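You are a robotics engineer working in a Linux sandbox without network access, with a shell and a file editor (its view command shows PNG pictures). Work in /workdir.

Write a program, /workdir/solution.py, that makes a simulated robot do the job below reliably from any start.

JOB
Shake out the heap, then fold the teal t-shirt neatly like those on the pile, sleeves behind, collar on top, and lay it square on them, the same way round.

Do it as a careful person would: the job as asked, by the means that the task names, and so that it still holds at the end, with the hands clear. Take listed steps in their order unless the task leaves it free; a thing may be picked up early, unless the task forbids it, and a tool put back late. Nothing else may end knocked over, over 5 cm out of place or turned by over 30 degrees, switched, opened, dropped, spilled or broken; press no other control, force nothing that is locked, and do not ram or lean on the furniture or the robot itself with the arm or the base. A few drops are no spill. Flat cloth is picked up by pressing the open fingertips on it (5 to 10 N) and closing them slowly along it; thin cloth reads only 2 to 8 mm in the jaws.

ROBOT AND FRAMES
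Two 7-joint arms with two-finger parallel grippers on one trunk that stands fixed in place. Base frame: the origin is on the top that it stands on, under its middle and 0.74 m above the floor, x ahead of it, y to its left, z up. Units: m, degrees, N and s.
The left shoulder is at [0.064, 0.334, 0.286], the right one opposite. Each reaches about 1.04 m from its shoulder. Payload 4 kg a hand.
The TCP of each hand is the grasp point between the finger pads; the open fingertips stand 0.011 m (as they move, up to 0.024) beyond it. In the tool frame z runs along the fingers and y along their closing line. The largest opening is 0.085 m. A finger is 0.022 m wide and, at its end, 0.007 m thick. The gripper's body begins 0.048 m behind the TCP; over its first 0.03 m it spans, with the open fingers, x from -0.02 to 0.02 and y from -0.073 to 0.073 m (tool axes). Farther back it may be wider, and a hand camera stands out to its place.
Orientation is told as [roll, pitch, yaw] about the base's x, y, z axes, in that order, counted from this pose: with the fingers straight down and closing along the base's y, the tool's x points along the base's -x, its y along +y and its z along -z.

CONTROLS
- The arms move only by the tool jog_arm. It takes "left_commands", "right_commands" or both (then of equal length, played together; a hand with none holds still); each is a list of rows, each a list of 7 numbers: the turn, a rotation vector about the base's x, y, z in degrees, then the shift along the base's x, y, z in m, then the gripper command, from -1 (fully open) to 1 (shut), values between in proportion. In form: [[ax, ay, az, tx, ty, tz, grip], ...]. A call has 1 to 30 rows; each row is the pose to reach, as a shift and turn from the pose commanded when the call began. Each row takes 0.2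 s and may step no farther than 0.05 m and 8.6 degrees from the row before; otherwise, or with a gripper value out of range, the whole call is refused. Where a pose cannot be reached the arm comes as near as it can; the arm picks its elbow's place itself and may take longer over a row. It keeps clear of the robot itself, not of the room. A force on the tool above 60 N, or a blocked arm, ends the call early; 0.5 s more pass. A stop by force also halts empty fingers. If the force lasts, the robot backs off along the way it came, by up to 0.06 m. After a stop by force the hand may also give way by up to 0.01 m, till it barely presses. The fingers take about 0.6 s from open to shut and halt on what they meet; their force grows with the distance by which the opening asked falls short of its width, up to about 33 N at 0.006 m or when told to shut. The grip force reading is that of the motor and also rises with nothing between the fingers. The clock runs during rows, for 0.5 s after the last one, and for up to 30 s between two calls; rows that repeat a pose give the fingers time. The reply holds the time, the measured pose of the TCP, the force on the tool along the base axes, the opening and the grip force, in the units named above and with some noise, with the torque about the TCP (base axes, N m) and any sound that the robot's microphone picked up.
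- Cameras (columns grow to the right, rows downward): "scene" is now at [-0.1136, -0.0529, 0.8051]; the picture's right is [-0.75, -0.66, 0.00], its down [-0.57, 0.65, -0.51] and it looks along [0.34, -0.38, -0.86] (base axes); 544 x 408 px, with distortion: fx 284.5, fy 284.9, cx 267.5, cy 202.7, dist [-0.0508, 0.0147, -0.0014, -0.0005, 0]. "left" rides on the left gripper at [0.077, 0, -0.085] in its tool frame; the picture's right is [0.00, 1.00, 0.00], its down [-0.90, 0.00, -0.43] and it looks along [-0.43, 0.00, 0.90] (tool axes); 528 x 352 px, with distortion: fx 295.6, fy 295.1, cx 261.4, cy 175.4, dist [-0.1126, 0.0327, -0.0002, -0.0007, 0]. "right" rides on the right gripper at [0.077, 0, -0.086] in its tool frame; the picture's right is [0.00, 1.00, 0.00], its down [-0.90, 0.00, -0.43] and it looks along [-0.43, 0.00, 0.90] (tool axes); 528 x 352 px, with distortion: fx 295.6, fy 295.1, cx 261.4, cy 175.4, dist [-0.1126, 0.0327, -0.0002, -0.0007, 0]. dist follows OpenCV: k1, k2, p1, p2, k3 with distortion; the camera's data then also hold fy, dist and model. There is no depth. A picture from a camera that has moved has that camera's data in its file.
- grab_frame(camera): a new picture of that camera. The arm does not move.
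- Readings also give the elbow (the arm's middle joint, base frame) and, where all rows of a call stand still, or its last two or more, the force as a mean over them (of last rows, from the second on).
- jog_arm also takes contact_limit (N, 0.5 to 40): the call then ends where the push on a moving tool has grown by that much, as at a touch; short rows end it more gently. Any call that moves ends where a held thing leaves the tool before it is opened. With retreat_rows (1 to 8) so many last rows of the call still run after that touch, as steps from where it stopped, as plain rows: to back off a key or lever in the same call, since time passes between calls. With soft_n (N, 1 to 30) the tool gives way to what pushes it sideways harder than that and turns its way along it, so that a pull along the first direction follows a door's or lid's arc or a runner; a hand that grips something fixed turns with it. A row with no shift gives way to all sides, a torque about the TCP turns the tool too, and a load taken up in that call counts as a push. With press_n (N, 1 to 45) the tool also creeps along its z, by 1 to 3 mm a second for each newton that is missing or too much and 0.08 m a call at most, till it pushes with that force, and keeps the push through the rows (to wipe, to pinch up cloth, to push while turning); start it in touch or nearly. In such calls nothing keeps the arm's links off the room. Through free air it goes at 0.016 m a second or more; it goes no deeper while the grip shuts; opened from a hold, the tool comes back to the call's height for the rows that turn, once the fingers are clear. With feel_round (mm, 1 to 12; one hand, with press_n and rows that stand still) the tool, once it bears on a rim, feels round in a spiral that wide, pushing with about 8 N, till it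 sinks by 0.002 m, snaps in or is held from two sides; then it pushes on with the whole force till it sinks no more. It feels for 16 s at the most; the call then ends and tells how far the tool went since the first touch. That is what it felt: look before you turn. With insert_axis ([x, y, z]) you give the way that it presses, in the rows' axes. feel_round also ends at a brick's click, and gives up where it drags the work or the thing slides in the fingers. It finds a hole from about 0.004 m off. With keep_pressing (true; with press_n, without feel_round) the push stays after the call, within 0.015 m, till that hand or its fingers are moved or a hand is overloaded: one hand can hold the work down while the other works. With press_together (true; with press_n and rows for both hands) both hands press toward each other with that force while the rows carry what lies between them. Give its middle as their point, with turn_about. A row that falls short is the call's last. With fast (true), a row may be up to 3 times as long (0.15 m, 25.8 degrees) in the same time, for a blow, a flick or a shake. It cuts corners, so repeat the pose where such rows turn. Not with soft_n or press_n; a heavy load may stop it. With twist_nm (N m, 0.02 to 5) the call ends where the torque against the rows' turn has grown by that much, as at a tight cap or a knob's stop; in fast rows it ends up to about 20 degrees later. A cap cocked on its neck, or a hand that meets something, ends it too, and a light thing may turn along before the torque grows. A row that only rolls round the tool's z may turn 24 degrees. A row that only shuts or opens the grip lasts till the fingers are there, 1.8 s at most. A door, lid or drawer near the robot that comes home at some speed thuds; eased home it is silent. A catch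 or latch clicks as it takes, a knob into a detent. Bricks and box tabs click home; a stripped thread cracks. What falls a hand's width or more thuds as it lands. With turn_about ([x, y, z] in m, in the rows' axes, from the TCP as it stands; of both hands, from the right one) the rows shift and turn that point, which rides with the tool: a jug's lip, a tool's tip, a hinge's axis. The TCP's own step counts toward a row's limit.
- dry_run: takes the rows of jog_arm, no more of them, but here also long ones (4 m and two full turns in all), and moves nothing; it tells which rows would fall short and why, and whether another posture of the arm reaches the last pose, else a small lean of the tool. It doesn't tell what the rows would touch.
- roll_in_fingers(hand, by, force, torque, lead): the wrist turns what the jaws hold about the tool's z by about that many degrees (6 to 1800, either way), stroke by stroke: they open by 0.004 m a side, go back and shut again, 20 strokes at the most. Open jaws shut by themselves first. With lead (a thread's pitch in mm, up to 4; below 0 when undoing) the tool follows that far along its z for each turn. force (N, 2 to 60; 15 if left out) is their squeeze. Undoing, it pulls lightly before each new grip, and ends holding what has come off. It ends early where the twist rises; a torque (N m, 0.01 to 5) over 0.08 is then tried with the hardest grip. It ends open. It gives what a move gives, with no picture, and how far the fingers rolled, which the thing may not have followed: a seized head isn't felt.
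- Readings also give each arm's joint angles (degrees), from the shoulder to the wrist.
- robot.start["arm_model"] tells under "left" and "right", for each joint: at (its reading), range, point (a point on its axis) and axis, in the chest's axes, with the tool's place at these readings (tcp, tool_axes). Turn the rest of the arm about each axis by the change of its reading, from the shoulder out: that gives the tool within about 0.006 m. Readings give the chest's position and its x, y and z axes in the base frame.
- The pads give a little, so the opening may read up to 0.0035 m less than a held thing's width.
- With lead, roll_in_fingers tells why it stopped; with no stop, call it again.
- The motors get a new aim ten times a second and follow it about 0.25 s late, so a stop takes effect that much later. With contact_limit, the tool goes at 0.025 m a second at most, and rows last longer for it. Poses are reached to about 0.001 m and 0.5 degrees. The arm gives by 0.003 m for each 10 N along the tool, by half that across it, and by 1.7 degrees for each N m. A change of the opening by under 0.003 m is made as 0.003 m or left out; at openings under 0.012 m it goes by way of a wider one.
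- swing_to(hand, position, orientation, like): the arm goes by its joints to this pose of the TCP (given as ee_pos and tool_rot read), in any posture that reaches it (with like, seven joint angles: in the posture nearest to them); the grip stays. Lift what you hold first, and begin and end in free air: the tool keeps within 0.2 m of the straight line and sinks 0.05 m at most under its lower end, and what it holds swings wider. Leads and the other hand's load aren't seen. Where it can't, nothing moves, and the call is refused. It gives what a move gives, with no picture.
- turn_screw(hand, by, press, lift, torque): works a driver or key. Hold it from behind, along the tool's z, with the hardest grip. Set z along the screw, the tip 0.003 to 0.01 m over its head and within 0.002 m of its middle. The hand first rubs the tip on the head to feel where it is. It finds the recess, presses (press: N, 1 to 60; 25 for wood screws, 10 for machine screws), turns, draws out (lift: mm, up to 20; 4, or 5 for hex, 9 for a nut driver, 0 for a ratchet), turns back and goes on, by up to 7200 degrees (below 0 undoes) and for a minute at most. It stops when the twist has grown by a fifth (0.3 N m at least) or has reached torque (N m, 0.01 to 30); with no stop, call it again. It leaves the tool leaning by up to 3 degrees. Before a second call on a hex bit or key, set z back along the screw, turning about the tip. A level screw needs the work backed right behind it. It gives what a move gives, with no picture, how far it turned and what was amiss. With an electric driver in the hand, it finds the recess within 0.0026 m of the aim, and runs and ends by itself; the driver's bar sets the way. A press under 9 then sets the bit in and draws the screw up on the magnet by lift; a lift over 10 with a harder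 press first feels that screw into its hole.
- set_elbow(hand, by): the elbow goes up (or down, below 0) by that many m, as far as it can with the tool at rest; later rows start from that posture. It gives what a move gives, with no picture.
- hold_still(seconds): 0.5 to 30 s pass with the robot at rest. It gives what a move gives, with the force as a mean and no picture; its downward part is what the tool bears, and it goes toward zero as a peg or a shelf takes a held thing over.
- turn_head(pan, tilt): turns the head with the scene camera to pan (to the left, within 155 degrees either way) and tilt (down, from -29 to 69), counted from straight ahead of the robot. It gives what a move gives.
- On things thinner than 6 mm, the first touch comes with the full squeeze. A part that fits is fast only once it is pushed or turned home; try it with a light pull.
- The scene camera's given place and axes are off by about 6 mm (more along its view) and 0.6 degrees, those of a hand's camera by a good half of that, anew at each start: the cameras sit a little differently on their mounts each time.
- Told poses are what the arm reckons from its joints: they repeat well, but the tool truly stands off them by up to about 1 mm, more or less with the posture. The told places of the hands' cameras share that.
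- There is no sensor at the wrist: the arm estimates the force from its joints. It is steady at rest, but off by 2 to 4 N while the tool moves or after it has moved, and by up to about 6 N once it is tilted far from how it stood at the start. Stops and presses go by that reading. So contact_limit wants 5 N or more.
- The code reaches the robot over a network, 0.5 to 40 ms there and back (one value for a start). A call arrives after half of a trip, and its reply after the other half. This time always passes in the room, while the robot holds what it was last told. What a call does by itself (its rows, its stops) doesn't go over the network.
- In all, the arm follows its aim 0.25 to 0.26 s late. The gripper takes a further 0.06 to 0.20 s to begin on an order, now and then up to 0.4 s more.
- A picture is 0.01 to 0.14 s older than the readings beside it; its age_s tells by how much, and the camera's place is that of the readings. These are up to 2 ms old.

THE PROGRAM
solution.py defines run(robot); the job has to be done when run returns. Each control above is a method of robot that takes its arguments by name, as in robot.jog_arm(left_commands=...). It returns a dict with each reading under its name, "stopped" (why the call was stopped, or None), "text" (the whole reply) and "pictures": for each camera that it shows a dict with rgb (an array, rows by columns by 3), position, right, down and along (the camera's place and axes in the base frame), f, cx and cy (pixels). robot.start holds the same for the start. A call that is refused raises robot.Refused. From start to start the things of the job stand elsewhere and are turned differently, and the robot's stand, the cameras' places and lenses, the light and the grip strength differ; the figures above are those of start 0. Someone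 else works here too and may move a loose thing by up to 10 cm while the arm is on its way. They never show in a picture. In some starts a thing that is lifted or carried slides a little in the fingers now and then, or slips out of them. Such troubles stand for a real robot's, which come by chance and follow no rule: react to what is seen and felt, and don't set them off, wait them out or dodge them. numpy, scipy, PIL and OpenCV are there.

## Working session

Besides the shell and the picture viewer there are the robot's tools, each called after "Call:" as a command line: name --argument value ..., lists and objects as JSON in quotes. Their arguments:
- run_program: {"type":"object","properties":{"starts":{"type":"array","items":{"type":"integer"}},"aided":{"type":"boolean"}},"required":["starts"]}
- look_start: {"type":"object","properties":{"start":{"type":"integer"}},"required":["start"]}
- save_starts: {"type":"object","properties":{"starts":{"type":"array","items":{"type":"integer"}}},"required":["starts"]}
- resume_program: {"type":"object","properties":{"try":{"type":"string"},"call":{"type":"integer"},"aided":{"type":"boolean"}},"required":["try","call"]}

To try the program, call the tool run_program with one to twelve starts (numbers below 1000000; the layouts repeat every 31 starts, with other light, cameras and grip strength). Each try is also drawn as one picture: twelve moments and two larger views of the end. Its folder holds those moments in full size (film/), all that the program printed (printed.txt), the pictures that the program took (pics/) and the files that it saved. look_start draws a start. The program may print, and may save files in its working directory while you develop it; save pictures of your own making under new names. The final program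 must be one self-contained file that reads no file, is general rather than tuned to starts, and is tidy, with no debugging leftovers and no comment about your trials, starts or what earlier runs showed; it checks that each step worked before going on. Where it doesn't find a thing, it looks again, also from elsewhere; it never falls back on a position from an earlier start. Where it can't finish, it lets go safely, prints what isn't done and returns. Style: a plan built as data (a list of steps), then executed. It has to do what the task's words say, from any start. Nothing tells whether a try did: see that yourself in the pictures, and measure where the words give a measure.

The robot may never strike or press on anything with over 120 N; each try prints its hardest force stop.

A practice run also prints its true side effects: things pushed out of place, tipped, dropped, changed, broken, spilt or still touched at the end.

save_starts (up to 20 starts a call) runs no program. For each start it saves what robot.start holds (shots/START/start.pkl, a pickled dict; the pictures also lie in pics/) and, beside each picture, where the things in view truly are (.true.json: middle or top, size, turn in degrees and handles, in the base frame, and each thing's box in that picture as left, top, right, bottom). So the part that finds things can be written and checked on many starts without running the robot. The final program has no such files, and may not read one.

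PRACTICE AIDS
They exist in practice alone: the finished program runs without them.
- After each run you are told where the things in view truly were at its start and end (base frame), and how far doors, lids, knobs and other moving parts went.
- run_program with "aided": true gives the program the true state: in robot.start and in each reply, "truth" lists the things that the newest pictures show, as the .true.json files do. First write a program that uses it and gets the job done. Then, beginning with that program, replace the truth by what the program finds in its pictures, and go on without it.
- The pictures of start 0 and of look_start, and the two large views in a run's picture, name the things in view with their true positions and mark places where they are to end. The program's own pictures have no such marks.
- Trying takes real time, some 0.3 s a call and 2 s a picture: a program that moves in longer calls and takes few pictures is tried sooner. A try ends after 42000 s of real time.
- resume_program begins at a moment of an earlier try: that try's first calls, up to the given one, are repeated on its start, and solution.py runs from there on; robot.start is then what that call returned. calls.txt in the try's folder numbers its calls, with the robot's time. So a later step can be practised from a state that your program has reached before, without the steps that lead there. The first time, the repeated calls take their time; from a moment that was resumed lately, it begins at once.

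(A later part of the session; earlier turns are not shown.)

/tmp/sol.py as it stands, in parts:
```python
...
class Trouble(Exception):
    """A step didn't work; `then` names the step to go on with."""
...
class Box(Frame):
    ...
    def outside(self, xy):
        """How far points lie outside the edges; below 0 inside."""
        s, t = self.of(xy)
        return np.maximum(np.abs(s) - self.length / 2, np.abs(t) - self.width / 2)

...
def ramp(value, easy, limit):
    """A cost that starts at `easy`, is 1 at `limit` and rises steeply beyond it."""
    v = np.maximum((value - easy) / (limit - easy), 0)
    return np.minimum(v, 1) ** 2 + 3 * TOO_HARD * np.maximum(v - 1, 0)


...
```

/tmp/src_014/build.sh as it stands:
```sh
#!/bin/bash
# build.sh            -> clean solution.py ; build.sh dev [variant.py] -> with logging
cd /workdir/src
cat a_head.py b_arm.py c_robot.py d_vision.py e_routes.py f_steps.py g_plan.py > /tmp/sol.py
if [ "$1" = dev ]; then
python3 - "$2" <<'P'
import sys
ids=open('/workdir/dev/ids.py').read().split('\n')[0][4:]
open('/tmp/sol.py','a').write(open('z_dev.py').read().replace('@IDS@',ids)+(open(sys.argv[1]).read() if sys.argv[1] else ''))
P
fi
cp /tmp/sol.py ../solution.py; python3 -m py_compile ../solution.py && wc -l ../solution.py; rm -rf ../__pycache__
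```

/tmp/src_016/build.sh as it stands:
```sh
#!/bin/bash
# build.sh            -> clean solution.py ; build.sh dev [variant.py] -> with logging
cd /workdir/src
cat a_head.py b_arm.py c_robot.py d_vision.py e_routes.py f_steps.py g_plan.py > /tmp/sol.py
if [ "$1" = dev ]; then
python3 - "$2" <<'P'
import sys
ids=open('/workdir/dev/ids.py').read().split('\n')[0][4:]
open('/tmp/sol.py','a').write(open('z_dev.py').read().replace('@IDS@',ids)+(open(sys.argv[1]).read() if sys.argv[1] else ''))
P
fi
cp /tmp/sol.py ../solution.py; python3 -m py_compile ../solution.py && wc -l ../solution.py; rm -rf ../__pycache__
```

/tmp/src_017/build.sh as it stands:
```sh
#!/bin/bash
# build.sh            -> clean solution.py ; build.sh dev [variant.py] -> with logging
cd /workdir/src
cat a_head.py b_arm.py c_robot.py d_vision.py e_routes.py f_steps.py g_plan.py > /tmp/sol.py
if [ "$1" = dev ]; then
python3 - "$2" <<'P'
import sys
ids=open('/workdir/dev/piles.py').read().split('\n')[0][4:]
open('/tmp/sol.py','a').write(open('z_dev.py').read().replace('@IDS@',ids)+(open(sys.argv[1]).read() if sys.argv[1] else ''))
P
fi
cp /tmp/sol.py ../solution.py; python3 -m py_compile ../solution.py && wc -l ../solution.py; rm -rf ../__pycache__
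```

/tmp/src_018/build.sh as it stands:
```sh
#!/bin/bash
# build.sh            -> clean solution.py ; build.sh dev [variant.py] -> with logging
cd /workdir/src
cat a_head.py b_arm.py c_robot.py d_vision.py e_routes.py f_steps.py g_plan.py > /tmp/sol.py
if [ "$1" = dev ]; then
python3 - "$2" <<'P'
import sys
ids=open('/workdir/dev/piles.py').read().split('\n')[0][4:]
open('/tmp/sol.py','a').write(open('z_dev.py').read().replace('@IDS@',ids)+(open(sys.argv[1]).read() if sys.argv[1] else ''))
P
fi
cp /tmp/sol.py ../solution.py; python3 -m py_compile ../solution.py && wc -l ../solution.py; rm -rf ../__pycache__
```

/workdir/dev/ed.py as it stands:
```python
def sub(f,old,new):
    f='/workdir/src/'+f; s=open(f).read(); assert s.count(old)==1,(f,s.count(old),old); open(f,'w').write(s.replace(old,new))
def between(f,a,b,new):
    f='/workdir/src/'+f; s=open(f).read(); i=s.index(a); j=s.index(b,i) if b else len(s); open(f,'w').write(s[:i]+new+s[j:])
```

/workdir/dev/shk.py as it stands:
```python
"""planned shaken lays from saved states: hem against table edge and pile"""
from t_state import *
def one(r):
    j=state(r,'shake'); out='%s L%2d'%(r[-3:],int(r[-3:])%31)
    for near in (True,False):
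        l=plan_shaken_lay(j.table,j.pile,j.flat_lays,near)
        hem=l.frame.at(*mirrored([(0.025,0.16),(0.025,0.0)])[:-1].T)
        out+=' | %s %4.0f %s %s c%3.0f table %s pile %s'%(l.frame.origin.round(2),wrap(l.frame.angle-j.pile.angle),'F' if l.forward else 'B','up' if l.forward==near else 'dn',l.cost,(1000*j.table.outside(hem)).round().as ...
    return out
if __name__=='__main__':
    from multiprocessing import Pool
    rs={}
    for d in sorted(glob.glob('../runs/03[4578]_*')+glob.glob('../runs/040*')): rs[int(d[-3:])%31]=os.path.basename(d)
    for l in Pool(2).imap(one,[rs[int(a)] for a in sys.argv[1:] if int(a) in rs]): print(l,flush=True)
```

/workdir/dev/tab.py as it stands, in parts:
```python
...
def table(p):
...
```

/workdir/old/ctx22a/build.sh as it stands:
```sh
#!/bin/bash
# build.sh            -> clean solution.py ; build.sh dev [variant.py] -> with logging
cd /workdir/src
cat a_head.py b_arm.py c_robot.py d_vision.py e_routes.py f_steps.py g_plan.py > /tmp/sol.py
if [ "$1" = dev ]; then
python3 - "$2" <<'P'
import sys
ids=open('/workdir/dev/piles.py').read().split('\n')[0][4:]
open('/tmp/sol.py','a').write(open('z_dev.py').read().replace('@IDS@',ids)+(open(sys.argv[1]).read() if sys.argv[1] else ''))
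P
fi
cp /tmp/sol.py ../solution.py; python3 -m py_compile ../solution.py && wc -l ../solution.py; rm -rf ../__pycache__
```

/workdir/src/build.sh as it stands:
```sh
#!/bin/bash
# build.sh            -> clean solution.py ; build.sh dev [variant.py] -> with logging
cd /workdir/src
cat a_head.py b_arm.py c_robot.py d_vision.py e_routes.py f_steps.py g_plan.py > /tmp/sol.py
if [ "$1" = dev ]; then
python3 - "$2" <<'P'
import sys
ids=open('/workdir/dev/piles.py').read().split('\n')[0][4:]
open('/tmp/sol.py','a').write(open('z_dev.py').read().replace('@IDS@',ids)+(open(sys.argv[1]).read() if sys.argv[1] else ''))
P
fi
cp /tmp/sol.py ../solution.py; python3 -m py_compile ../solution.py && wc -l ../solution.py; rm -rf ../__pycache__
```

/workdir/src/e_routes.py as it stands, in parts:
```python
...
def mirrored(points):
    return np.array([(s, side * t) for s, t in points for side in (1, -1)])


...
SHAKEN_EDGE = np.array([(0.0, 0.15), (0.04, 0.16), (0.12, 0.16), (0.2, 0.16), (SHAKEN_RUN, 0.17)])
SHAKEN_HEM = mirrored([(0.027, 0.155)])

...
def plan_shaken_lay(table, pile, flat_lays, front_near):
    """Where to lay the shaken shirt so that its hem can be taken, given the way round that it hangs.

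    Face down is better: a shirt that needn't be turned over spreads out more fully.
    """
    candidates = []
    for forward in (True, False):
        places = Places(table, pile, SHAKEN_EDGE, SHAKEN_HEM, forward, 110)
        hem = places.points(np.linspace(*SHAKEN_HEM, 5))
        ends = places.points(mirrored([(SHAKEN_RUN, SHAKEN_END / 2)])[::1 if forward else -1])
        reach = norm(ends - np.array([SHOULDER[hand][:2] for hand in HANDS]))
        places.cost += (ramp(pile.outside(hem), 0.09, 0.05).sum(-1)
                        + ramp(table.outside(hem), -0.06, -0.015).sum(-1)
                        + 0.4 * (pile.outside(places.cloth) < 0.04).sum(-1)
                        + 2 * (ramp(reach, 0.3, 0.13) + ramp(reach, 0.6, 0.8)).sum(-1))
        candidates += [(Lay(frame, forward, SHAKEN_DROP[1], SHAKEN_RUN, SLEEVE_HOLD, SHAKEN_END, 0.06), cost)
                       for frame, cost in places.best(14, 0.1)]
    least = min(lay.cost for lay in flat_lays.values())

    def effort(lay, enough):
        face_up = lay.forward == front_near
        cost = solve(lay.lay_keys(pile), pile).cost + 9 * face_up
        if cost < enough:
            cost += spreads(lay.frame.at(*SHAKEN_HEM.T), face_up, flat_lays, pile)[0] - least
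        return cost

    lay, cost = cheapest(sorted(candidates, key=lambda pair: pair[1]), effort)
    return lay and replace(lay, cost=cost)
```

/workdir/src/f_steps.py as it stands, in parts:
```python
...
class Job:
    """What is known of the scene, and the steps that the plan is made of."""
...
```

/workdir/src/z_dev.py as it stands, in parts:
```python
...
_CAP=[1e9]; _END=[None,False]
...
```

View /workdir/pics/v.png

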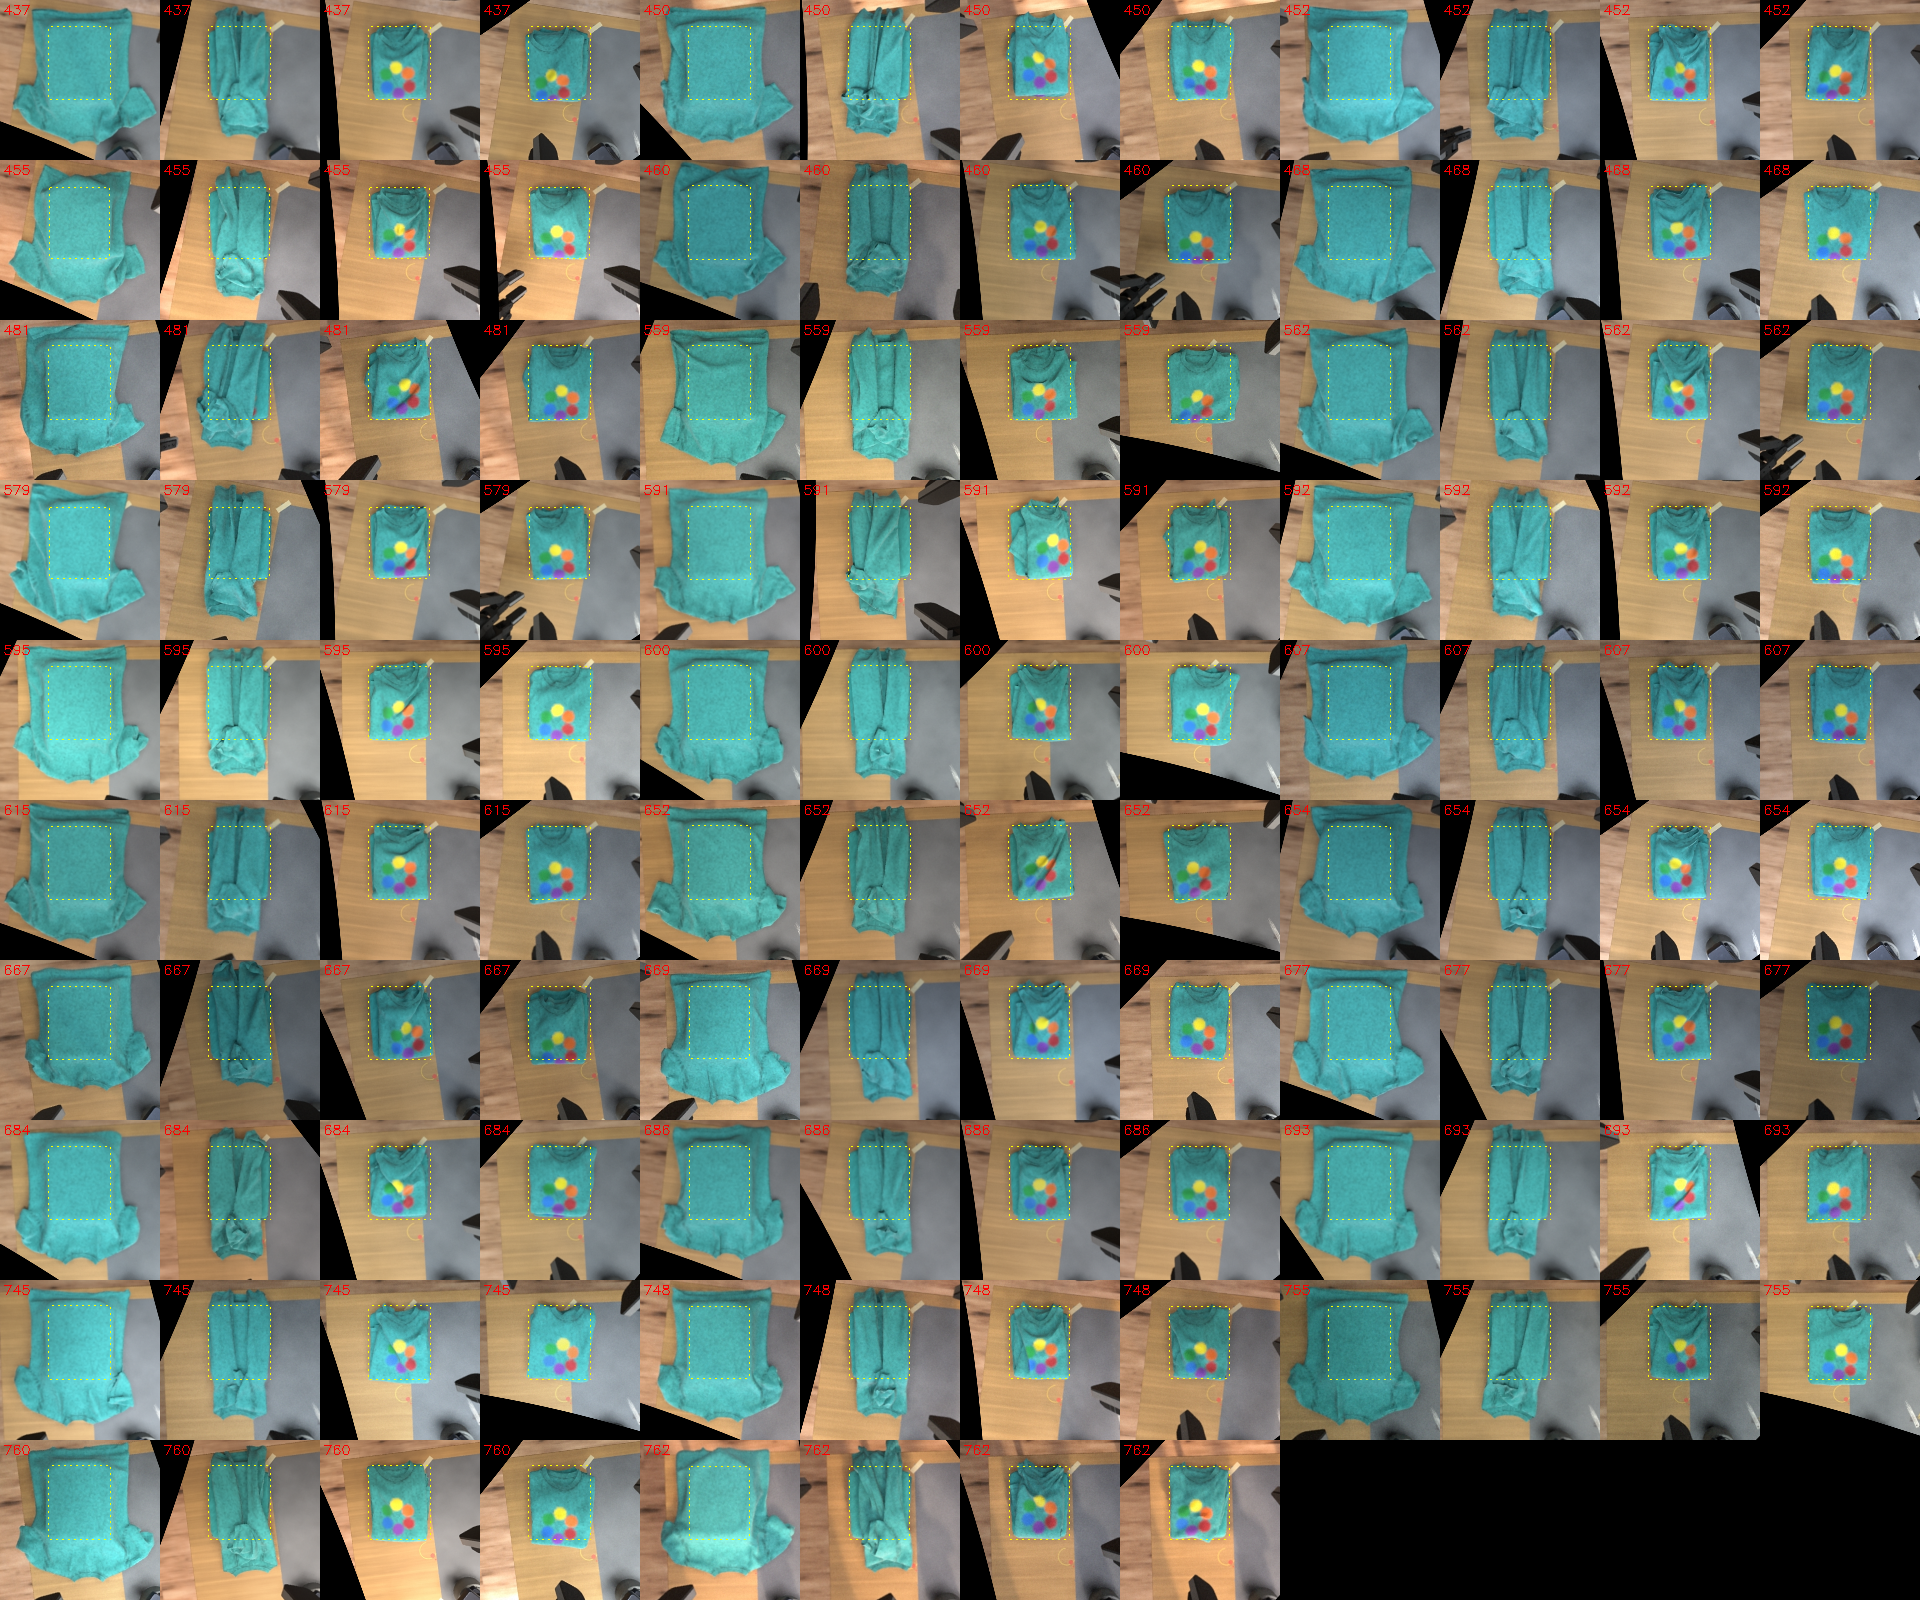

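```bash
cd /workdir/src; export PYTHONPATH=.:../dev:$PYTHONPATH OMP_NUM_THREADS=1 OPENBLAS_NUM_THREADS=1; cat > v22.py <<'E'
_CAP[0]=1000
_AGAIN=[0]
_mf=Job.measure_flat
def _mf2(job):
    _mf(job)
    if _AGAIN[0]: _AGAIN[0]-=1; raise Trouble('forced','shake')
Job.measure_flat=_mf2
def variant(l):
    if l in (26,2,3,16,18): _AGAIN[0]=1
    if l in (1,4): _FORCE[0]=1
E
./build.sh dev v22.py; python3 ../dev/shk.py 1 2 3 4 6 11 16 18 21 26 14 19 0 15 28 29 30 5 7 8 9 10 12 13 17 20 22 25 27; timeout 300 python3 t_mock.py 3 2>&1 | tail -8
```

```text
2100 ../solution.py
745 L 1 | [0.52 0.04]  -90 B dn c  8 table [-15 -43 -50] pile [102 102 102] | [0.25 0.12]  -20 F dn c 13 table [ -17 -257 -165] pile [129 160 105]
684 L 2 | [0.49 0.  ]  -90 B dn c 13 table [-39 -35 -44] pile [62 90 62] | [0.22 0.  ]    0 F dn c 21 table [ -50 -146 -210] pile [85 87 85]
654 L 3 | [0.39 0.11]  -90 B dn c 17 table [-14 -61 -37] pile [63 91 63] | [ 0.14 -0.23]   80 F dn c 22 table [-116  -15 -112] pile [ 96 151 123]
748 L 4 | [0.41 0.09]  -90 B dn c 13 table [-22 -64 -43] pile [ 64 172  64] | [0.25 0.04]  -20 F dn c 17 table [ -20 -193 -176] pile [ 91 144  89]
595 L 6 | [0.53 0.07]  -90 B dn c 11 table [-17 -21 -23] pile [82 82 82] | [ 0.21 -0.22]  100 F dn c 12 table [-136  -47 -162] pile [150  94 122]
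755 L11 | [0.42 0.04]  -90 B dn c 11 table [-60 -59 -60] pile [ 83 110  83] | [0.24 0.05]  -20 F dn c 19 table [ -13 -197 -163] pile [129 122  67]
760 L16 | [ 0.2  -0.23]   90 F up c 17 table [-169  -31 -151] pile [101 101 101] | [ 0.16 -0.26]  110 F dn c 22 table [ -74  -47 -111] pile [197  88 142]
762 L18 | [0.49 0.06]  -90 B dn c 14 table [-27 -14 -21] pile [64 91 64] | [0.23 0.06]  -10 F dn c 16 table [ -17 -195 -174] pile [ 62 114  87]
579 L21 | [0.41 0.09]  -90 B dn c 12 table [-15 -75 -45] pile [ 65 153  65] | [0.21 0.03]  -10 F dn c 18 table [ -43 -162 -203] pile [ 83 136 108]
677 L26 | [0.5  0.03] -100 B dn c 11 table [-11 -18 -27] pile [ 83 110  82] | [0.25 0.1 ]  -40 F dn c 22 table [ -10 -247 -144] pile [113 174  71]
758 L14 | [ 0.52 -0.01]  140 B dn c  7 table [ -35  -45 -149] pile [414 169 292] | [0.33 0.19]  -70 F dn c 11 table [-169 -266 -319] pile [ 77 186 131]
763 L19 | [ 0.6  -0.05]    0 B dn c 16 table [-39 -59 -73] pile [427 427 427] | [ 0.25 -0.13]  160 F dn c  9 table [-262 -229 -330] pile [290 101 155]
651 L 0 | [ 0.45 -0.02]   20 B dn c 19 table [ -83 -159 -121] pile [423 351 369] | [ 0.23 -0.16]  170 F dn c  8 table [-283 -280 -329] pile [382 129 225]
759 L15 | [ 0.54 -0.01]  -10 B dn c  7 table [-75 -92 -84] pile [418 474 446] | [ 0.23 -0.11]  150 F dn c 10 table [-249 -340 -333] pile [313 153 233]
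679 L28 | [ 0.42 -0.17] -110 B dn c 20 table [-386 -123 -276] pile [146 429 279] | [ 0.26 -0.13]  150 F dn c  8 table [-275 -362 -348] pile [334 132 212]
587 L29 | [ 0.59 -0.15]  -30 B dn c 11 table [ -72  -48 -122] pile [309 469 389] | [ 0.23 -0.15]  160 F dn c  8 table [-278 -292 -326] pile [289 139 194]
712 L30 | [ 0.59 -0.09]  -80 B dn c 12 table [-285  -53 -210] pile [148 463 305] | [ 0.27 -0.01]  130 F dn c  9 table [-232 -321 -353] pile [330 124 227]
656 L 5 | [0.46 0.18]  -30 B dn c  5 table [-127 -158 -238] pile [209 369 289] | [ 0.26 -0.06]   90 F dn c  9 table [-296 -159 -319] pile [231 223 223]
751 L 7 | [0.5  0.07] -130 B dn c  9 table [-236  -59 -148] pile [ 84 329 206] | [0.27 0.23]   50 F dn c 10 table [ -57 -324 -191] pile [477 232 354]
659 L 8 | [0.46 0.13]  -30 B dn c  7 table [ -50 -218 -186] pile [148 308 228] | [0.3  0.21]   30 F dn c 10 table [-143 -293 -218] pile [388 228 308]
753 L 9 | [0.48 0.08] -140 B dn c  8 table [-276  -91 -183] pile [ 87 293 190] | [0.25 0.22]   50 F dn c  9 table [ -47 -336 -191] pile [477 232 354]
692 L10 | [ 0.41 -0.02] -140 B dn c  9 table [-296  -89 -213] pile [ 88 234 131] | [0.25 0.18]   60 F dn c 10 table [ -75 -340 -213] pile [438 167 299]
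694 L12 | [0.55 0.09] -120 B dn c  7 table [-274 -127 -201] pile [ 66 343 204] | [ 0.23 -0.04]  100 F dn c  9 table [-272 -195 -351] pile [234 136 163]
757 L13 | [0.59 0.08] -120 B dn c  5 table [-237  -78 -157] pile [ 86 363 224] | [ 0.2  -0.02]  110 F dn c 10 table [-249 -231 -368] pile [321 211 266]
668 L17 | [0.54 0.08] -120 B dn c  6 table [-270  -94 -182] pile [ 85 362 224] | [ 0.26 -0.  ]   90 F dn c  9 table [-232 -218 -378] pile [271 143 143]
702 L20 | [0.46 0.06] -140 B dn c  7 table [-284  -74 -179] pile [ 87 292 189] | [0.28 0.16]   20 F dn c  9 table [-181 -305 -259] pile [321 212 267]
704 L22 | [0.5  0.09] -130 B dn c 11 table [-333 -157 -249] pile [ 82 327 205] | [0.26 0.22]   60 F dn c  9 table [ -39 -336 -188] pile [475 198 336]
769 L25 | [0.51 0.09] -120 B dn c  8 table [-208  -55 -131] pile [ 85 362 223] | [0.32 0.18]   20 F dn c 11 table [-134 -284 -225] pile [342 232 287]
585 L27 | [0.54 0.09] -130 B dn c  7 table [-301 -130 -215] pile [ 85 330 207] | [0.23 0.11]   50 F dn c 11 table [-174 -316 -310] pile [358 252 235]
3 t 468.0 routes 0.0 9.2 6.6 3.2 4.0 0.2 0.5 15.1 11.5 
     OUBLE forced -> shake l w0.0300 g0 z0.270 F[0.0, 0.0, 0.0] r w0.0850 g0 z0.454 F[0.0, 0.0, 0.0]
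```

```bash
cd /workdir/src; export PYTHONPATH=.:../dev:$PYTHONPATH OMP_NUM_THREADS=1 OPENBLAS_NUM_THREADS=1; python3 - <<'E'
from ed import *
sub('e_routes.py',"+ ramp(table.outside(hem), -0.06, -0.015)","+ 2 * ramp(table.outside(hem), -0.06, -0.018)")
sub('e_routes.py',"mirrored([(0.027, 0.155)])","mirrored([(0.028, 0.152)])")
E
python3 ../dev/shk.py 1 2 3 4 6 11 16 18 21 26 14 19
```

```text
745 L 1 | [0.49 0.04]  -90 B dn c  9 table [-36 -63 -69] pile [82 82 82] | [0.24 0.11]  -20 F dn c 14 table [ -37 -237 -185] pile [109 160 105]
684 L 2 | [0.47 0.02]  -90 B dn c 14 table [-52 -34 -43] pile [ 62 110  62] | [0.22 0.  ]    0 F dn c 23 table [ -50 -146 -210] pile [85 87 85]
654 L 3 | [0.14 0.04]    0 F up c 20 table [ -72 -127 -230] pile [66 88 66] | [ 0.12 -0.23]   80 F dn c 35 table [-94 -32 -89] pile [116 171 143]
748 L 4 | [0.43 0.07]  -90 B dn c 14 table [-20 -62 -41] pile [ 64 152  64] | [0.22 0.03]  -10 F dn c 17 table [ -34 -171 -194] pile [ 83 136 108]
595 L 6 | [0.52 0.06]  -90 B dn c 12 table [-17 -41 -43] pile [62 62 62] | [ 0.21 -0.22]  100 F dn c 11 table [-136  -47 -162] pile [150  94 122]
755 L11 | [0.42 0.04]  -90 B dn c 11 table [-60 -59 -60] pile [ 83 110  83] | [0.24 0.05]  -20 F dn c 21 table [ -13 -197 -163] pile [129 122  67]
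760 L16 | [0.2  0.05]   10 F up c 18 table [ -34 -172 -193] pile [112  99  84] | [ 0.18 -0.24]  100 F dn c 14 table [-122  -37 -131] pile [149  94 121]
762 L18 | [0.17 0.04]   10 F up c 17 table [ -66 -142 -224] pile [134 122 107] | [0.22 0.05]  -10 F dn c 17 table [ -37 -175 -194] pile [ 59 114  87]
579 L21 | [0.41 0.09]  -90 B dn c 14 table [-15 -75 -45] pile [ 65 153  65] | [0.21 0.03]  -10 F dn c 18 table [ -43 -162 -203] pile [ 83 136 108]
677 L26 | [0.46 0.04]  -90 B dn c 11 table [-32 -71 -52] pile [62 62 62] | [0.21 0.08]  -20 F dn c 23 table [ -22 -191 -178] pile [108 141  86]
758 L14 | [0.51 0.15] -130 B dn c  8 table [ -43 -286 -165] pile [270  64 167] | [0.33 0.19]  -70 F dn c 11 table [-169 -266 -319] pile [ 77 186 131]
763 L19 | [0.52 0.02]   10 B dn c 16 table [-70 -98 -84] pile [435 379 407] | [ 0.25 -0.13]  160 F dn c 10 table [-262 -229 -330] pile [290 101 155]
```

```bash
cd /workdir/src; export PYTHONPATH=.:../dev:$PYTHONPATH OMP_NUM_THREADS=1 OPENBLAS_NUM_THREADS=1; python3 - <<'E'
from ed import *
sub('e_routes.py',"+ 2 * ramp(table.outside(hem), -0.06, -0.018)","+ 2 * ramp(table.outside(hem), -0.05, -0.01)")
sub('e_routes.py',"ramp(pile.outside(hem), 0.09, 0.05)","ramp(pile.outside(hem), 0.085, 0.045)")
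E
python3 ../dev/shk.py 1 2 3 4 6 11 16 18 21 26 14 19
```

```text
745 L 1 | [0.52 0.04]  -90 B dn c  8 table [-15 -43 -50] pile [102 102 102] | [0.25 0.12]  -20 F dn c 13 table [ -17 -257 -165] pile [129 160 105]
684 L 2 | [0.45 0.05]  -90 B dn c 14 table [-49 -31 -40] pile [ 62 150  62] | [ 0.2  -0.28]  100 F dn c 22 table [-102  -44 -121] pile [130  74 102]
654 L 3 | [0.39 0.11]  -90 B dn c 17 table [-14 -61 -37] pile [63 91 63] | [ 0.12 -0.23]   80 F dn c 34 table [-94 -32 -89] pile [116 171 143]
748 L 4 | [0.41 0.09]  -90 B dn c 12 table [-22 -64 -43] pile [ 64 172  64] | [0.22 0.03]  -10 F dn c 17 table [ -34 -171 -194] pile [ 83 136 108]
595 L 6 | [0.52 0.06]  -90 B dn c 10 table [-17 -41 -43] pile [62 62 62] | [ 0.22 -0.21]  100 F dn c 11 table [-156  -47 -182] pile [130  74 102]
755 L11 | [0.43 0.02]  -90 B dn c 10 table [-40 -59 -60] pile [83 90 83] | [0.21 0.03]  -10 F dn c 17 table [ -42 -154 -199] pile [101  93  66]
760 L16 | [0.49 0.05]  -80 B dn c 15 table [-12 -31 -22] pile [89 82 61] | [0.23 0.08]  -10 F dn c 17 table [  -9 -209 -162] pile [ 59 112  84]
762 L18 | [0.49 0.06]  -90 B dn c 15 table [-27 -14 -21] pile [64 91 64] | [0.23 0.06]  -10 F dn c 16 table [ -17 -195 -174] pile [ 62 114  87]
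579 L21 | [0.43 0.08]  -90 B dn c 13 table [-11 -71 -41] pile [ 65 133  65] | [ 0.21 -0.25]  100 B up c 23 table [ -82  -85 -139] pile [134  77 105]
677 L26 | [0.46 0.04]  -90 B dn c 10 table [-32 -71 -52] pile [62 62 62] | [0.22 0.09]  -20 F dn c 16 table [  -2 -211 -158] pile [128 141  86]
758 L14 | [ 0.52 -0.01]  140 B dn c  7 table [ -35  -45 -149] pile [414 169 292] | [0.33 0.19]  -70 F dn c 11 table [-169 -266 -319] pile [ 77 186 131]
763 L19 | [ 0.49 -0.19]  -90 B dn c 16 table [-212  -69 -198] pile [112 432 272] | [ 0.25 -0.13]  160 F dn c 10 table [-262 -229 -330] pile [290 101 155]
```

```bash
cd /workdir/src; ./build.sh dev v22.py
```

```text
2100 ../solution.py
```

Call:
run_program --starts '[807,810,808,809,822,824,832,812,817,827,820,825]' --aided true

```text
start 807: the program ran to its end; ended at 829 s after 313 calls; force stops 0; side effects: none; picture: runs/051_start807/film.png
truly, at the start (base frame, m): teal t-shirt middle [0.184, 0.133, 0.031], its own corners (two of the hem, then the upper outer ends) [[0.118, 0.176, 0.001], [0.181, 0.139, 0.002], [0.162, 0.022, 0.001], [0.188, 0.226, 0.001]], the middle of its top edge [0.236, 0.062, 0.005], 20% lying open; folded teal t-shirt middle [0.359, -0.109, 0.031], turned -137.0 degrees; folded teal t-shirt middle [0.35, -0.116, 0.01], turned -140.0 degrees
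truly, at the end (base frame, m): teal t-shirt middle [0.344, -0.101, 0.06], its own corners (two of the hem, then the upper outer ends) [[0.364, -0.13, 0.049], [0.355, -0.157, 0.055], [0.343, -0.122, 0.06], [0.376, -0.16, 0.055]], the middle of its top edge [0.421, -0.181, 0.044], 27% lying open

start 810: the program ran to its end; ended at 671 s after 262 calls; force stops 0; side effects: none; picture: runs/051_start810/film.png
truly, at the start (base frame, m): teal t-shirt middle [0.252, 0.08, 0.031], its own corners (two of the hem, then the upper outer ends) [[0.186, 0.121, 0.001], [0.249, 0.086, 0.002], [0.232, -0.031, 0.001], [0.254, 0.173, 0.001]], the middle of its top edge [0.306, 0.011, 0.005], 21% lying open; folded teal t-shirt middle [0.4, -0.13, 0.031], turned -128.0 degrees; folded teal t-shirt middle [0.399, -0.134, 0.01], turned -131.0 degrees
truly, at the end (base frame, m): teal t-shirt middle [0.391, -0.129, 0.059], its own corners (two of the hem, then the upper outer ends) [[0.444, -0.126, 0.043], [0.428, -0.197, 0.047], [0.396, -0.137, 0.057], [0.451, -0.14, 0.072]], the middle of its top edge [0.468, -0.194, 0.047], 27% lying open

start 808: the program ran to its end; ended at 508 s after 185 calls; force stops 0; side effects: none; picture: runs/051_start808/film.png
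truly, at the start (base frame, m): teal t-shirt middle [0.195, 0.06, 0.031], its own corners (two of the hem, then the upper outer ends) [[0.121, 0.085, 0.001], [0.191, 0.065, 0.002], [0.202, -0.053, 0.001], [0.176, 0.151, 0.001]], the middle of its top edge [0.263, 0.005, 0.005], 21% lying open; folded teal t-shirt middle [0.382, -0.15, 0.031], turned -138.0 degrees; folded teal t-shirt middle [0.372, -0.157, 0.01], turned -140.0 degrees
truly, at the end (base frame, m): teal t-shirt middle [0.374, -0.144, 0.058], its own corners (two of the hem, then the upper outer ends) [[0.436, -0.187, 0.055], [0.386, -0.208, 0.05], [0.349, -0.188, 0.059], [0.413, -0.17, 0.068]], the middle of its top edge [0.464, -0.218, 0.043], 26% lying open; folded teal t-shirt middle [0.382, -0.15, 0.031], turned -138.0 degrees

start 809: the program ran to its end; ended at 491 s after 187 calls; force stops 0; side effects: none; picture: runs/051_start809/film.png
truly, at the start (base frame, m): teal t-shirt middle [0.18, 0.149, 0.031], its own corners (two of the hem, then the upper outer ends) [[0.12, 0.198, 0.001], [0.178, 0.155, 0.002], [0.147, 0.041, 0.001], [0.194, 0.241, 0.001]], the middle of its top edge [0.225, 0.073, 0.005], 20% lying open; folded teal t-shirt middle [0.32, -0.06, 0.031], turned -126.0 degrees; folded teal t-shirt middle [0.32, -0.063, 0.01], turned -129.0 degrees
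truly, at the end (base frame, m): teal t-shirt middle [0.309, -0.051, 0.057], its own corners (two of the hem, then the upper outer ends) [[0.376, -0.08, 0.049], [0.333, -0.099, 0.05], [0.306, -0.077, 0.059], [0.349, -0.066, 0.06]], the middle of its top edge [0.394, -0.127, 0.043], 27% lying open

start 822: the program ran to its end; ended at 484 s after 182 calls; force stops 0; side effects: none; picture: runs/051_start822/film.png
truly, at the start (base frame, m): teal t-shirt middle [0.142, 0.108, 0.031], its own corners (two of the hem, then the upper outer ends) [[0.086, 0.162, 0.001], [0.141, 0.114, 0.002], [0.099, 0.003, 0.001], [0.164, 0.198, 0.001]], the middle of its top edge [0.179, 0.028, 0.005], 20% lying open; folded teal t-shirt middle [0.372, -0.097, 0.031], turned -142.0 degrees; folded teal t-shirt middle [0.36, -0.106, 0.01], turned -145.0 degrees
truly, at the end (base frame, m): teal t-shirt middle [0.349, -0.082, 0.059], its own corners (two of the hem, then the upper outer ends) [[0.389, -0.133, 0.056], [0.362, -0.106, 0.05], [0.336, -0.111, 0.072], [0.407, -0.075, 0.065]], the middle of its top edge [0.413, -0.179, 0.043], 26% lying open

start 824: the program ran to its end; ended at 502 s after 188 calls; force stops 0; side effects: none; picture: runs/051_start824/film.png
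truly, at the start (base frame, m): teal t-shirt middle [0.152, 0.143, 0.031], its own corners (two of the hem, then the upper outer ends) [[0.082, 0.178, 0.001], [0.149, 0.148, 0.002], [0.141, 0.03, 0.001], [0.146, 0.235, 0.001]], the middle of its top edge [0.21, 0.077, 0.005], 21% lying open; folded teal t-shirt middle [0.385, -0.098, 0.031], turned -137.0 degrees; folded teal t-shirt middle [0.377, -0.104, 0.01], turned -139.0 degrees
truly, at the end (base frame, m): teal t-shirt middle [0.373, -0.094, 0.059], its own corners (two of the hem, then the upper outer ends) [[0.426, -0.112, 0.046], [0.41, -0.139, 0.053], [0.364, -0.155, 0.057], [0.393, -0.085, 0.071]], the middle of its top edge [0.454, -0.193, 0.043], 28% lying open

start 832: the program ran to its end; ended at 488 s after 182 calls; force stops 0; side effects: none; picture: runs/051_start832/film.png
truly, at the start (base frame, m): teal t-shirt middle [0.157, 0.122, 0.031], its own corners (two of the hem, then the upper outer ends) [[0.12, 0.19, 0.001], [0.157, 0.128, 0.002], [0.084, 0.035, 0.001], [0.205, 0.201, 0.001]], the middle of its top edge [0.168, 0.034, 0.005], 20% lying open; folded teal t-shirt middle [0.349, -0.104, 0.031], turned -127.0 degrees; folded teal t-shirt middle [0.348, -0.108, 0.01], turned -130.0 degrees
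truly, at the end (base frame, m): teal t-shirt middle [0.338, -0.089, 0.058], its own corners (two of the hem, then the upper outer ends) [[0.397, -0.132, 0.052], [0.374, -0.164, 0.048], [0.361, -0.096, 0.054], [0.364, -0.084, 0.068]], the middle of its top edge [0.427, -0.138, 0.043], 25% lying open

start 812: the program ran to its end; ended at 396 s after 143 calls; force stops 0; side effects: none; picture: runs/051_start812/film.png
truly, at the start (base frame, m): teal t-shirt middle [0.16, 0.148, 0.031], its own corners (two of the hem, then the upper outer ends) [[0.095, 0.19, 0.001], [0.158, 0.153, 0.002], [0.138, 0.037, 0.001], [0.164, 0.241, 0.001]], the middle of its top edge [0.213, 0.077, 0.005], 21% lying open; folded teal t-shirt middle [0.395, -0.071, 0.031], turned -136.0 degrees; folded teal t-shirt middle [0.388, -0.077, 0.01], turned -138.0 degrees
truly, at the end (base frame, m): teal t-shirt middle [0.372, -0.059, 0.058], its own corners (two of the hem, then the upper outer ends) [[0.458, -0.094, 0.048], [0.396, -0.107, 0.051], [0.359, -0.097, 0.059], [0.397, -0.06, 0.057]], the middle of its top edge [0.452, -0.136, 0.043], 27% lying open

start 817: the program ran to its end; ended at 426 s after 151 calls; force stops 0; side effects: none; picture: runs/051_start817/film.png
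truly, at the start (base frame, m): teal t-shirt middle [0.201, 0.138, 0.031], its own corners (two of the hem, then the upper outer ends) [[0.15, 0.197, 0.001], [0.2, 0.144, 0.002], [0.147, 0.038, 0.001], [0.232, 0.225, 0.001]], the middle of its top edge [0.23, 0.055, 0.005], 20% lying open; folded teal t-shirt middle [0.323, -0.145, 0.031], turned -135.0 degrees; folded teal t-shirt middle [0.315, -0.15, 0.01], turned -137.0 degrees
truly, at the end (base frame, m): teal t-shirt middle [0.314, -0.137, 0.058], its own corners (two of the hem, then the upper outer ends) [[0.387, -0.151, 0.053], [0.334, -0.184, 0.054], [0.304, -0.184, 0.057], [0.324, -0.146, 0.057]], the middle of its top edge [0.401, -0.21, 0.045], 27% lying open; folded teal t-shirt middle [0.322, -0.145, 0.031], turned -135.0 degrees

start 827: the program ran to its end; ended at 367 s after 141 calls; force stops 0; side effects: none; picture: runs/051_start827/film.png
truly, at the start (base frame, m): teal t-shirt middle [0.167, 0.1, 0.031], its own corners (two of the hem, then the upper outer ends) [[0.094, 0.129, 0.001], [0.163, 0.105, 0.002], [0.168, -0.013, 0.001], [0.152, 0.192, 0.001]], the middle of its top edge [0.232, 0.041, 0.005], 21% lying open; folded teal t-shirt middle [0.397, -0.119, 0.031], turned -124.0 degrees; folded teal t-shirt middle [0.397, -0.122, 0.01], turned -127.0 degrees
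truly, at the end (base frame, m): teal t-shirt middle [0.396, -0.121, 0.058], its own corners (two of the hem, then the upper outer ends) [[0.456, -0.135, 0.044], [0.42, -0.152, 0.048], [0.376, -0.187, 0.057], [0.428, -0.135, 0.06]], the middle of its top edge [0.501, -0.179, 0.031], 27% lying open

start 820: the program ran to its end; ended at 422 s after 142 calls; force stops 0; side effects: none; picture: runs/051_start820/film.png
truly, at the start (base frame, m): teal t-shirt middle [0.206, 0.43, 0.031], its own corners (two of the hem, then the upper outer ends) [[0.128, 0.426, 0.001], [0.201, 0.433, 0.002], [0.253, 0.327, 0.001], [0.154, 0.507, 0.001]], the middle of its top edge [0.29, 0.403, 0.005], 20% lying open; folded teal t-shirt middle [0.476, 0.386, 0.031], turned -91.0 degrees; folded teal t-shirt middle [0.474, 0.376, 0.01], turned -93.0 degrees; green rinsing cup middle [0.45, -0.285, 0.03], turned -90.0 degrees; red class paint pot middle [0.38, -0.292, 0.022], turned -90.0 degrees; white class paint pot middle [0.32, -0.292, 0.022], turned -90.0 degrees; black class paint pot middle [0.26, -0.292, 0.022], turned -90.0 degrees
truly, at the end (base frame, m): teal t-shirt middle [0.464, 0.388, 0.056], its own corners (two of the hem, then the upper outer ends) [[0.531, 0.41, 0.047], [0.525, 0.353, 0.048], [0.48, 0.387, 0.046], [0.508, 0.352, 0.067]], the middle of its top edge [0.582, 0.381, 0.043], 28% lying open; class tray middle [0.445, -0.462, 0.01], turned -90.0 degrees; folded teal t-shirt middle [0.476, 0.386, 0.031], turned -91.0 degrees; folded teal t-shirt middle [0.474, 0.376, 0.01], turned -93.0 degrees; red class paint pot middle [0.38, -0.292, 0.022], turned -90.0 degrees; white class paint pot middle [0.32, -0.292, 0.022], turned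 -90.0 degrees; green rinsing cup middle [0.45, -0.285, 0.03], turned -90.0 degrees; black class paint pot middle [0.26, -0.292, 0.022], turned -90.0 degrees; blue class paint pot middle [0.2, -0.292, 0.022], turned -90.0 degrees; yellow class paint pot middle [0.14, -0.292, 0.022], turned -90.0 degrees

start 825: the program ran to its end; ended at 376 s after 137 calls; force stops 0; side effects: none; picture: runs/051_start825/film.png
truly, at the start (base frame, m): teal t-shirt middle [0.424, -0.28, 0.031], its own corners (two of the hem, then the upper outer ends) [[0.483, -0.229, 0.001], [0.429, -0.279, 0.002], [0.323, -0.228, 0.001], [0.512, -0.309, 0.001]], the middle of its top edge [0.341, -0.31, 0.005], 20% lying open; folded teal t-shirt middle [0.223, -0.47, 0.031], turned 131.0 degrees; folded teal t-shirt middle [0.216, -0.46, 0.01], turned 128.0 degrees
truly, at the end (base frame, m): teal t-shirt middle [0.23, -0.466, 0.058], its own corners (two of the hem, then the upper outer ends) [[0.217, -0.542, 0.043], [0.135, -0.458, 0.048], [0.186, -0.459, 0.052], [0.187, -0.501, 0.066]], the middle of its top edge [0.149, -0.541, 0.043], 27% lying open; folded teal t-shirt middle [0.223, -0.47, 0.031], turned 131.0 degrees; folded teal t-shirt middle [0.216, -0.46, 0.01], turned 128.0 degrees
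```

```bash
cd /workdir/src; export PYTHONPATH=.:../dev:$PYTHONPATH; ./build.sh; grep -E "RESULT|TROUBLE|felt" ../runs/051_*/log.txt | cut -c9-150; cat ../dev/ends.py | head -30
```

```text
1939 ../solution.py
051_start807/log.txt: 110.2    89    felt 0.041
051_start807/log.txt: 384.3  1787    RESULT (0.01, 0.012, -0.0, -1.0, 0.136)
051_start807/log.txt: 397.1  1795 TROUBLE forced -> unstack l w0.0295 g0 z0.270 F[-1.6, -1.3, 0.2] r w0.0849 g0 z0.249 F[0.2, 0.4, -0.9]
051_start807/log.txt: 557.8  2731 TROUBLE the shirt doesn't lie flat -> shake l w0.0853 g0 z0.454 F[-1.7, -2.0, 1.7] r w0.0301 g0 z0.175 F[-0.
051_start807/log.txt: 813.4  3590    RESULT (0.004, 0.012, -0.004, -5.0, 0.156)
051_start808/log.txt: 103.3    83    felt 0.04
051_start808/log.txt: 238.9  1171 TROUBLE forced -> shake l w0.0852 g0 z0.270 F[-0.8, -0.1, 0.6] r w0.0852 g0 z0.455 F[0.2, -0.2, -0.8]
051_start808/log.txt: 497.2  2561    RESULT (0.008, 0.014, 0.01, 3.0, 0.174)
051_start809/log.txt: 117.1    89    felt 0.04
051_start809/log.txt: 240.7  1142 TROUBLE forced -> shake l w0.0299 g0 z0.270 F[0.4, 0.4, 0.1] r w0.0853 g0 z0.455 F[4.0, 0.0, 0.0]
051_start809/log.txt: 477.0  2520    RESULT (0.005, 0.008, 0.0, -4.0, 0.112)
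051_start810/log.txt:  98.6    76    felt 0.038
051_start810/log.txt: 347.8  1768    RESULT (0.019, 0.036, 0.002, 0.0, 0.129)
051_start810/log.txt: 356.4  1774 TROUBLE forced -> unstack l w0.0304 g0 z0.270 F[0.6, -0.8, 1.8] r w0.0851 g0 z0.248 F[-1.4, 0.1, 2.2]
051_start810/log.txt: 659.1  3134    RESULT (0.005, 0.018, -0.011, -4.0, 0.164)
051_start812/log.txt: 116.8    91    felt 0.042
051_start812/log.txt: 380.9  2038    RESULT (0.022, -0.005, -0.007, -3.0, 0.116)
051_start817/log.txt: 114.1    89    felt 0.041
051_start817/log.txt: 410.7  2164    RESULT (0.005, 0.018, 0.001, -3.0, 0.133)
051_start820/log.txt: 102.9    81    felt 0.044
051_start820/log.txt: 406.4  1768    RESULT (0.006, 0.016, 0.002, -3.0, 0.122)
051_start822/log.txt: 103.1    85    felt 0.04
051_start822/log.txt: 222.6  1144 TROUBLE forced -> shake l w0.0851 g0 z0.453 F[0.6, -1.1, -0.2] r w0.0304 g0 z0.174 F[0.4, -0.7, 1.2]
051_start822/log.txt: 469.6  2512    RESULT (0.011, 0.002, -0.01, -5.0, 0.119)
051_start824/log.txt: 108.7    90    felt 0.04
051_start824/log.txt: 231.8   981 TROUBLE forced -> shake l w0.0851 g0 z0.270 F[-0.6, 0.7, -1.0] r w0.0851 g0 z0.450 F[-0.7, 0.4, 0.5]
051_start824/log.txt: 487.4  2465    RESULT (0.014, 0.012, -0.012, -4.0, 0.129)
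051_start825/log.txt:  90.0    76    felt 0.045
051_start825/log.txt: 361.0  1701    RESULT (0.015, 0.012, 0.01, 0.0, 0.157)
051_start827/log.txt:  97.4    81    felt 0.041
051_start827/log.txt: 354.3  1738    RESULT (0.014, 0.034, 0.004, 1.0, 0.123)
051_start832/log.txt: 100.7    79    felt 0.041
051_start832/log.txt: 232.9  1222 TROUBLE forced -> shake l w0.0296 g0 z0.270 F[0.5, 1.0, 0.2] r w0.0853 g0 z0.455 F[1.5, 0.7, -0.3]
051_start832/log.txt: 473.3  2641    RESULT (0.008, 0.004, 0.014, 3.0, 0.143)
"""table folds: size before the carry, edges after it (against the measured pile)"""
from t_state import *
from t_state import _unpack
G={}
for d in sorted(sum([glob.glob('/workdir/runs/'+g) for g in sys.argv[1:]],[])):
    r=os.path.basename(d); lay=int(r.split('start')[1])%31
    try:
        T=open(d+'/log.txt').read()
        m=re.search(r'STEP check.*?STEP \S+ after call (\d+)',T,re.S)
        a=state(r,'stack'); b=Job.__new__(Job); vars(b).update(_unpack(pickle.load(open(d+'/state_%03d.pkl'%int(m[1]),'rb'))))
        v=b.view; s,t=b.pile.of(v.outline(b.folded_in(v,b.pile.origin))); res=eval(re.search(r'RESULT (.*)',T)[1])
    except Exception as e: continue
    kind='B' if a.on_pile else 'D' if lay==14 else 'F' if wrap(a.pile.angle-a.folded.angle)<0 else 'K'
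    H=T[:T.index('STEP stack')]; H=H[H.rindex('STEP half'):]; w=re.search(r'pinched l w(\S+) .*? r w(\S+)',H); strip=float(re.search(r'outline s \S+ (\S+)',H)[1])
    pr=a.view.locate(a.pile_view,a.folded)[0]
    row=1000*np.array([a.pile.length,a.pile.width,strip,float(w[1]),float(w[2]),a.folded.length,a.folded.of(pr.origin)[0]+a.folded.length/2,s.min(),s.max(),res[1]-s.min(),t[s>0].max(),t[s>0].min(),t[s<-0.07].max(),t[s<-0.07].min(),res[2],res[3]/1000]); G.setdefault(kind,[]).append(row)
    print(kind,r.replace('start',''),'L%2d'%lay,'pile %3.0f %3.0f strip %3.0f w %3.1f %3.1f len %3.0f pr %3.0f | s %4.0f %3.0f pr %3.0f sh %3.0f %4.0f fold %3.0f %4.0f aside %3.0f turn %2.0f'%tuple(row))
np.set_printoptions(linewidth=200,suppress=True)
for k,v in G.items(): print(k+'~',len(v),np.median(v,0).round(),'\n'+k+'~ sd',np.std(v,0).round())
```

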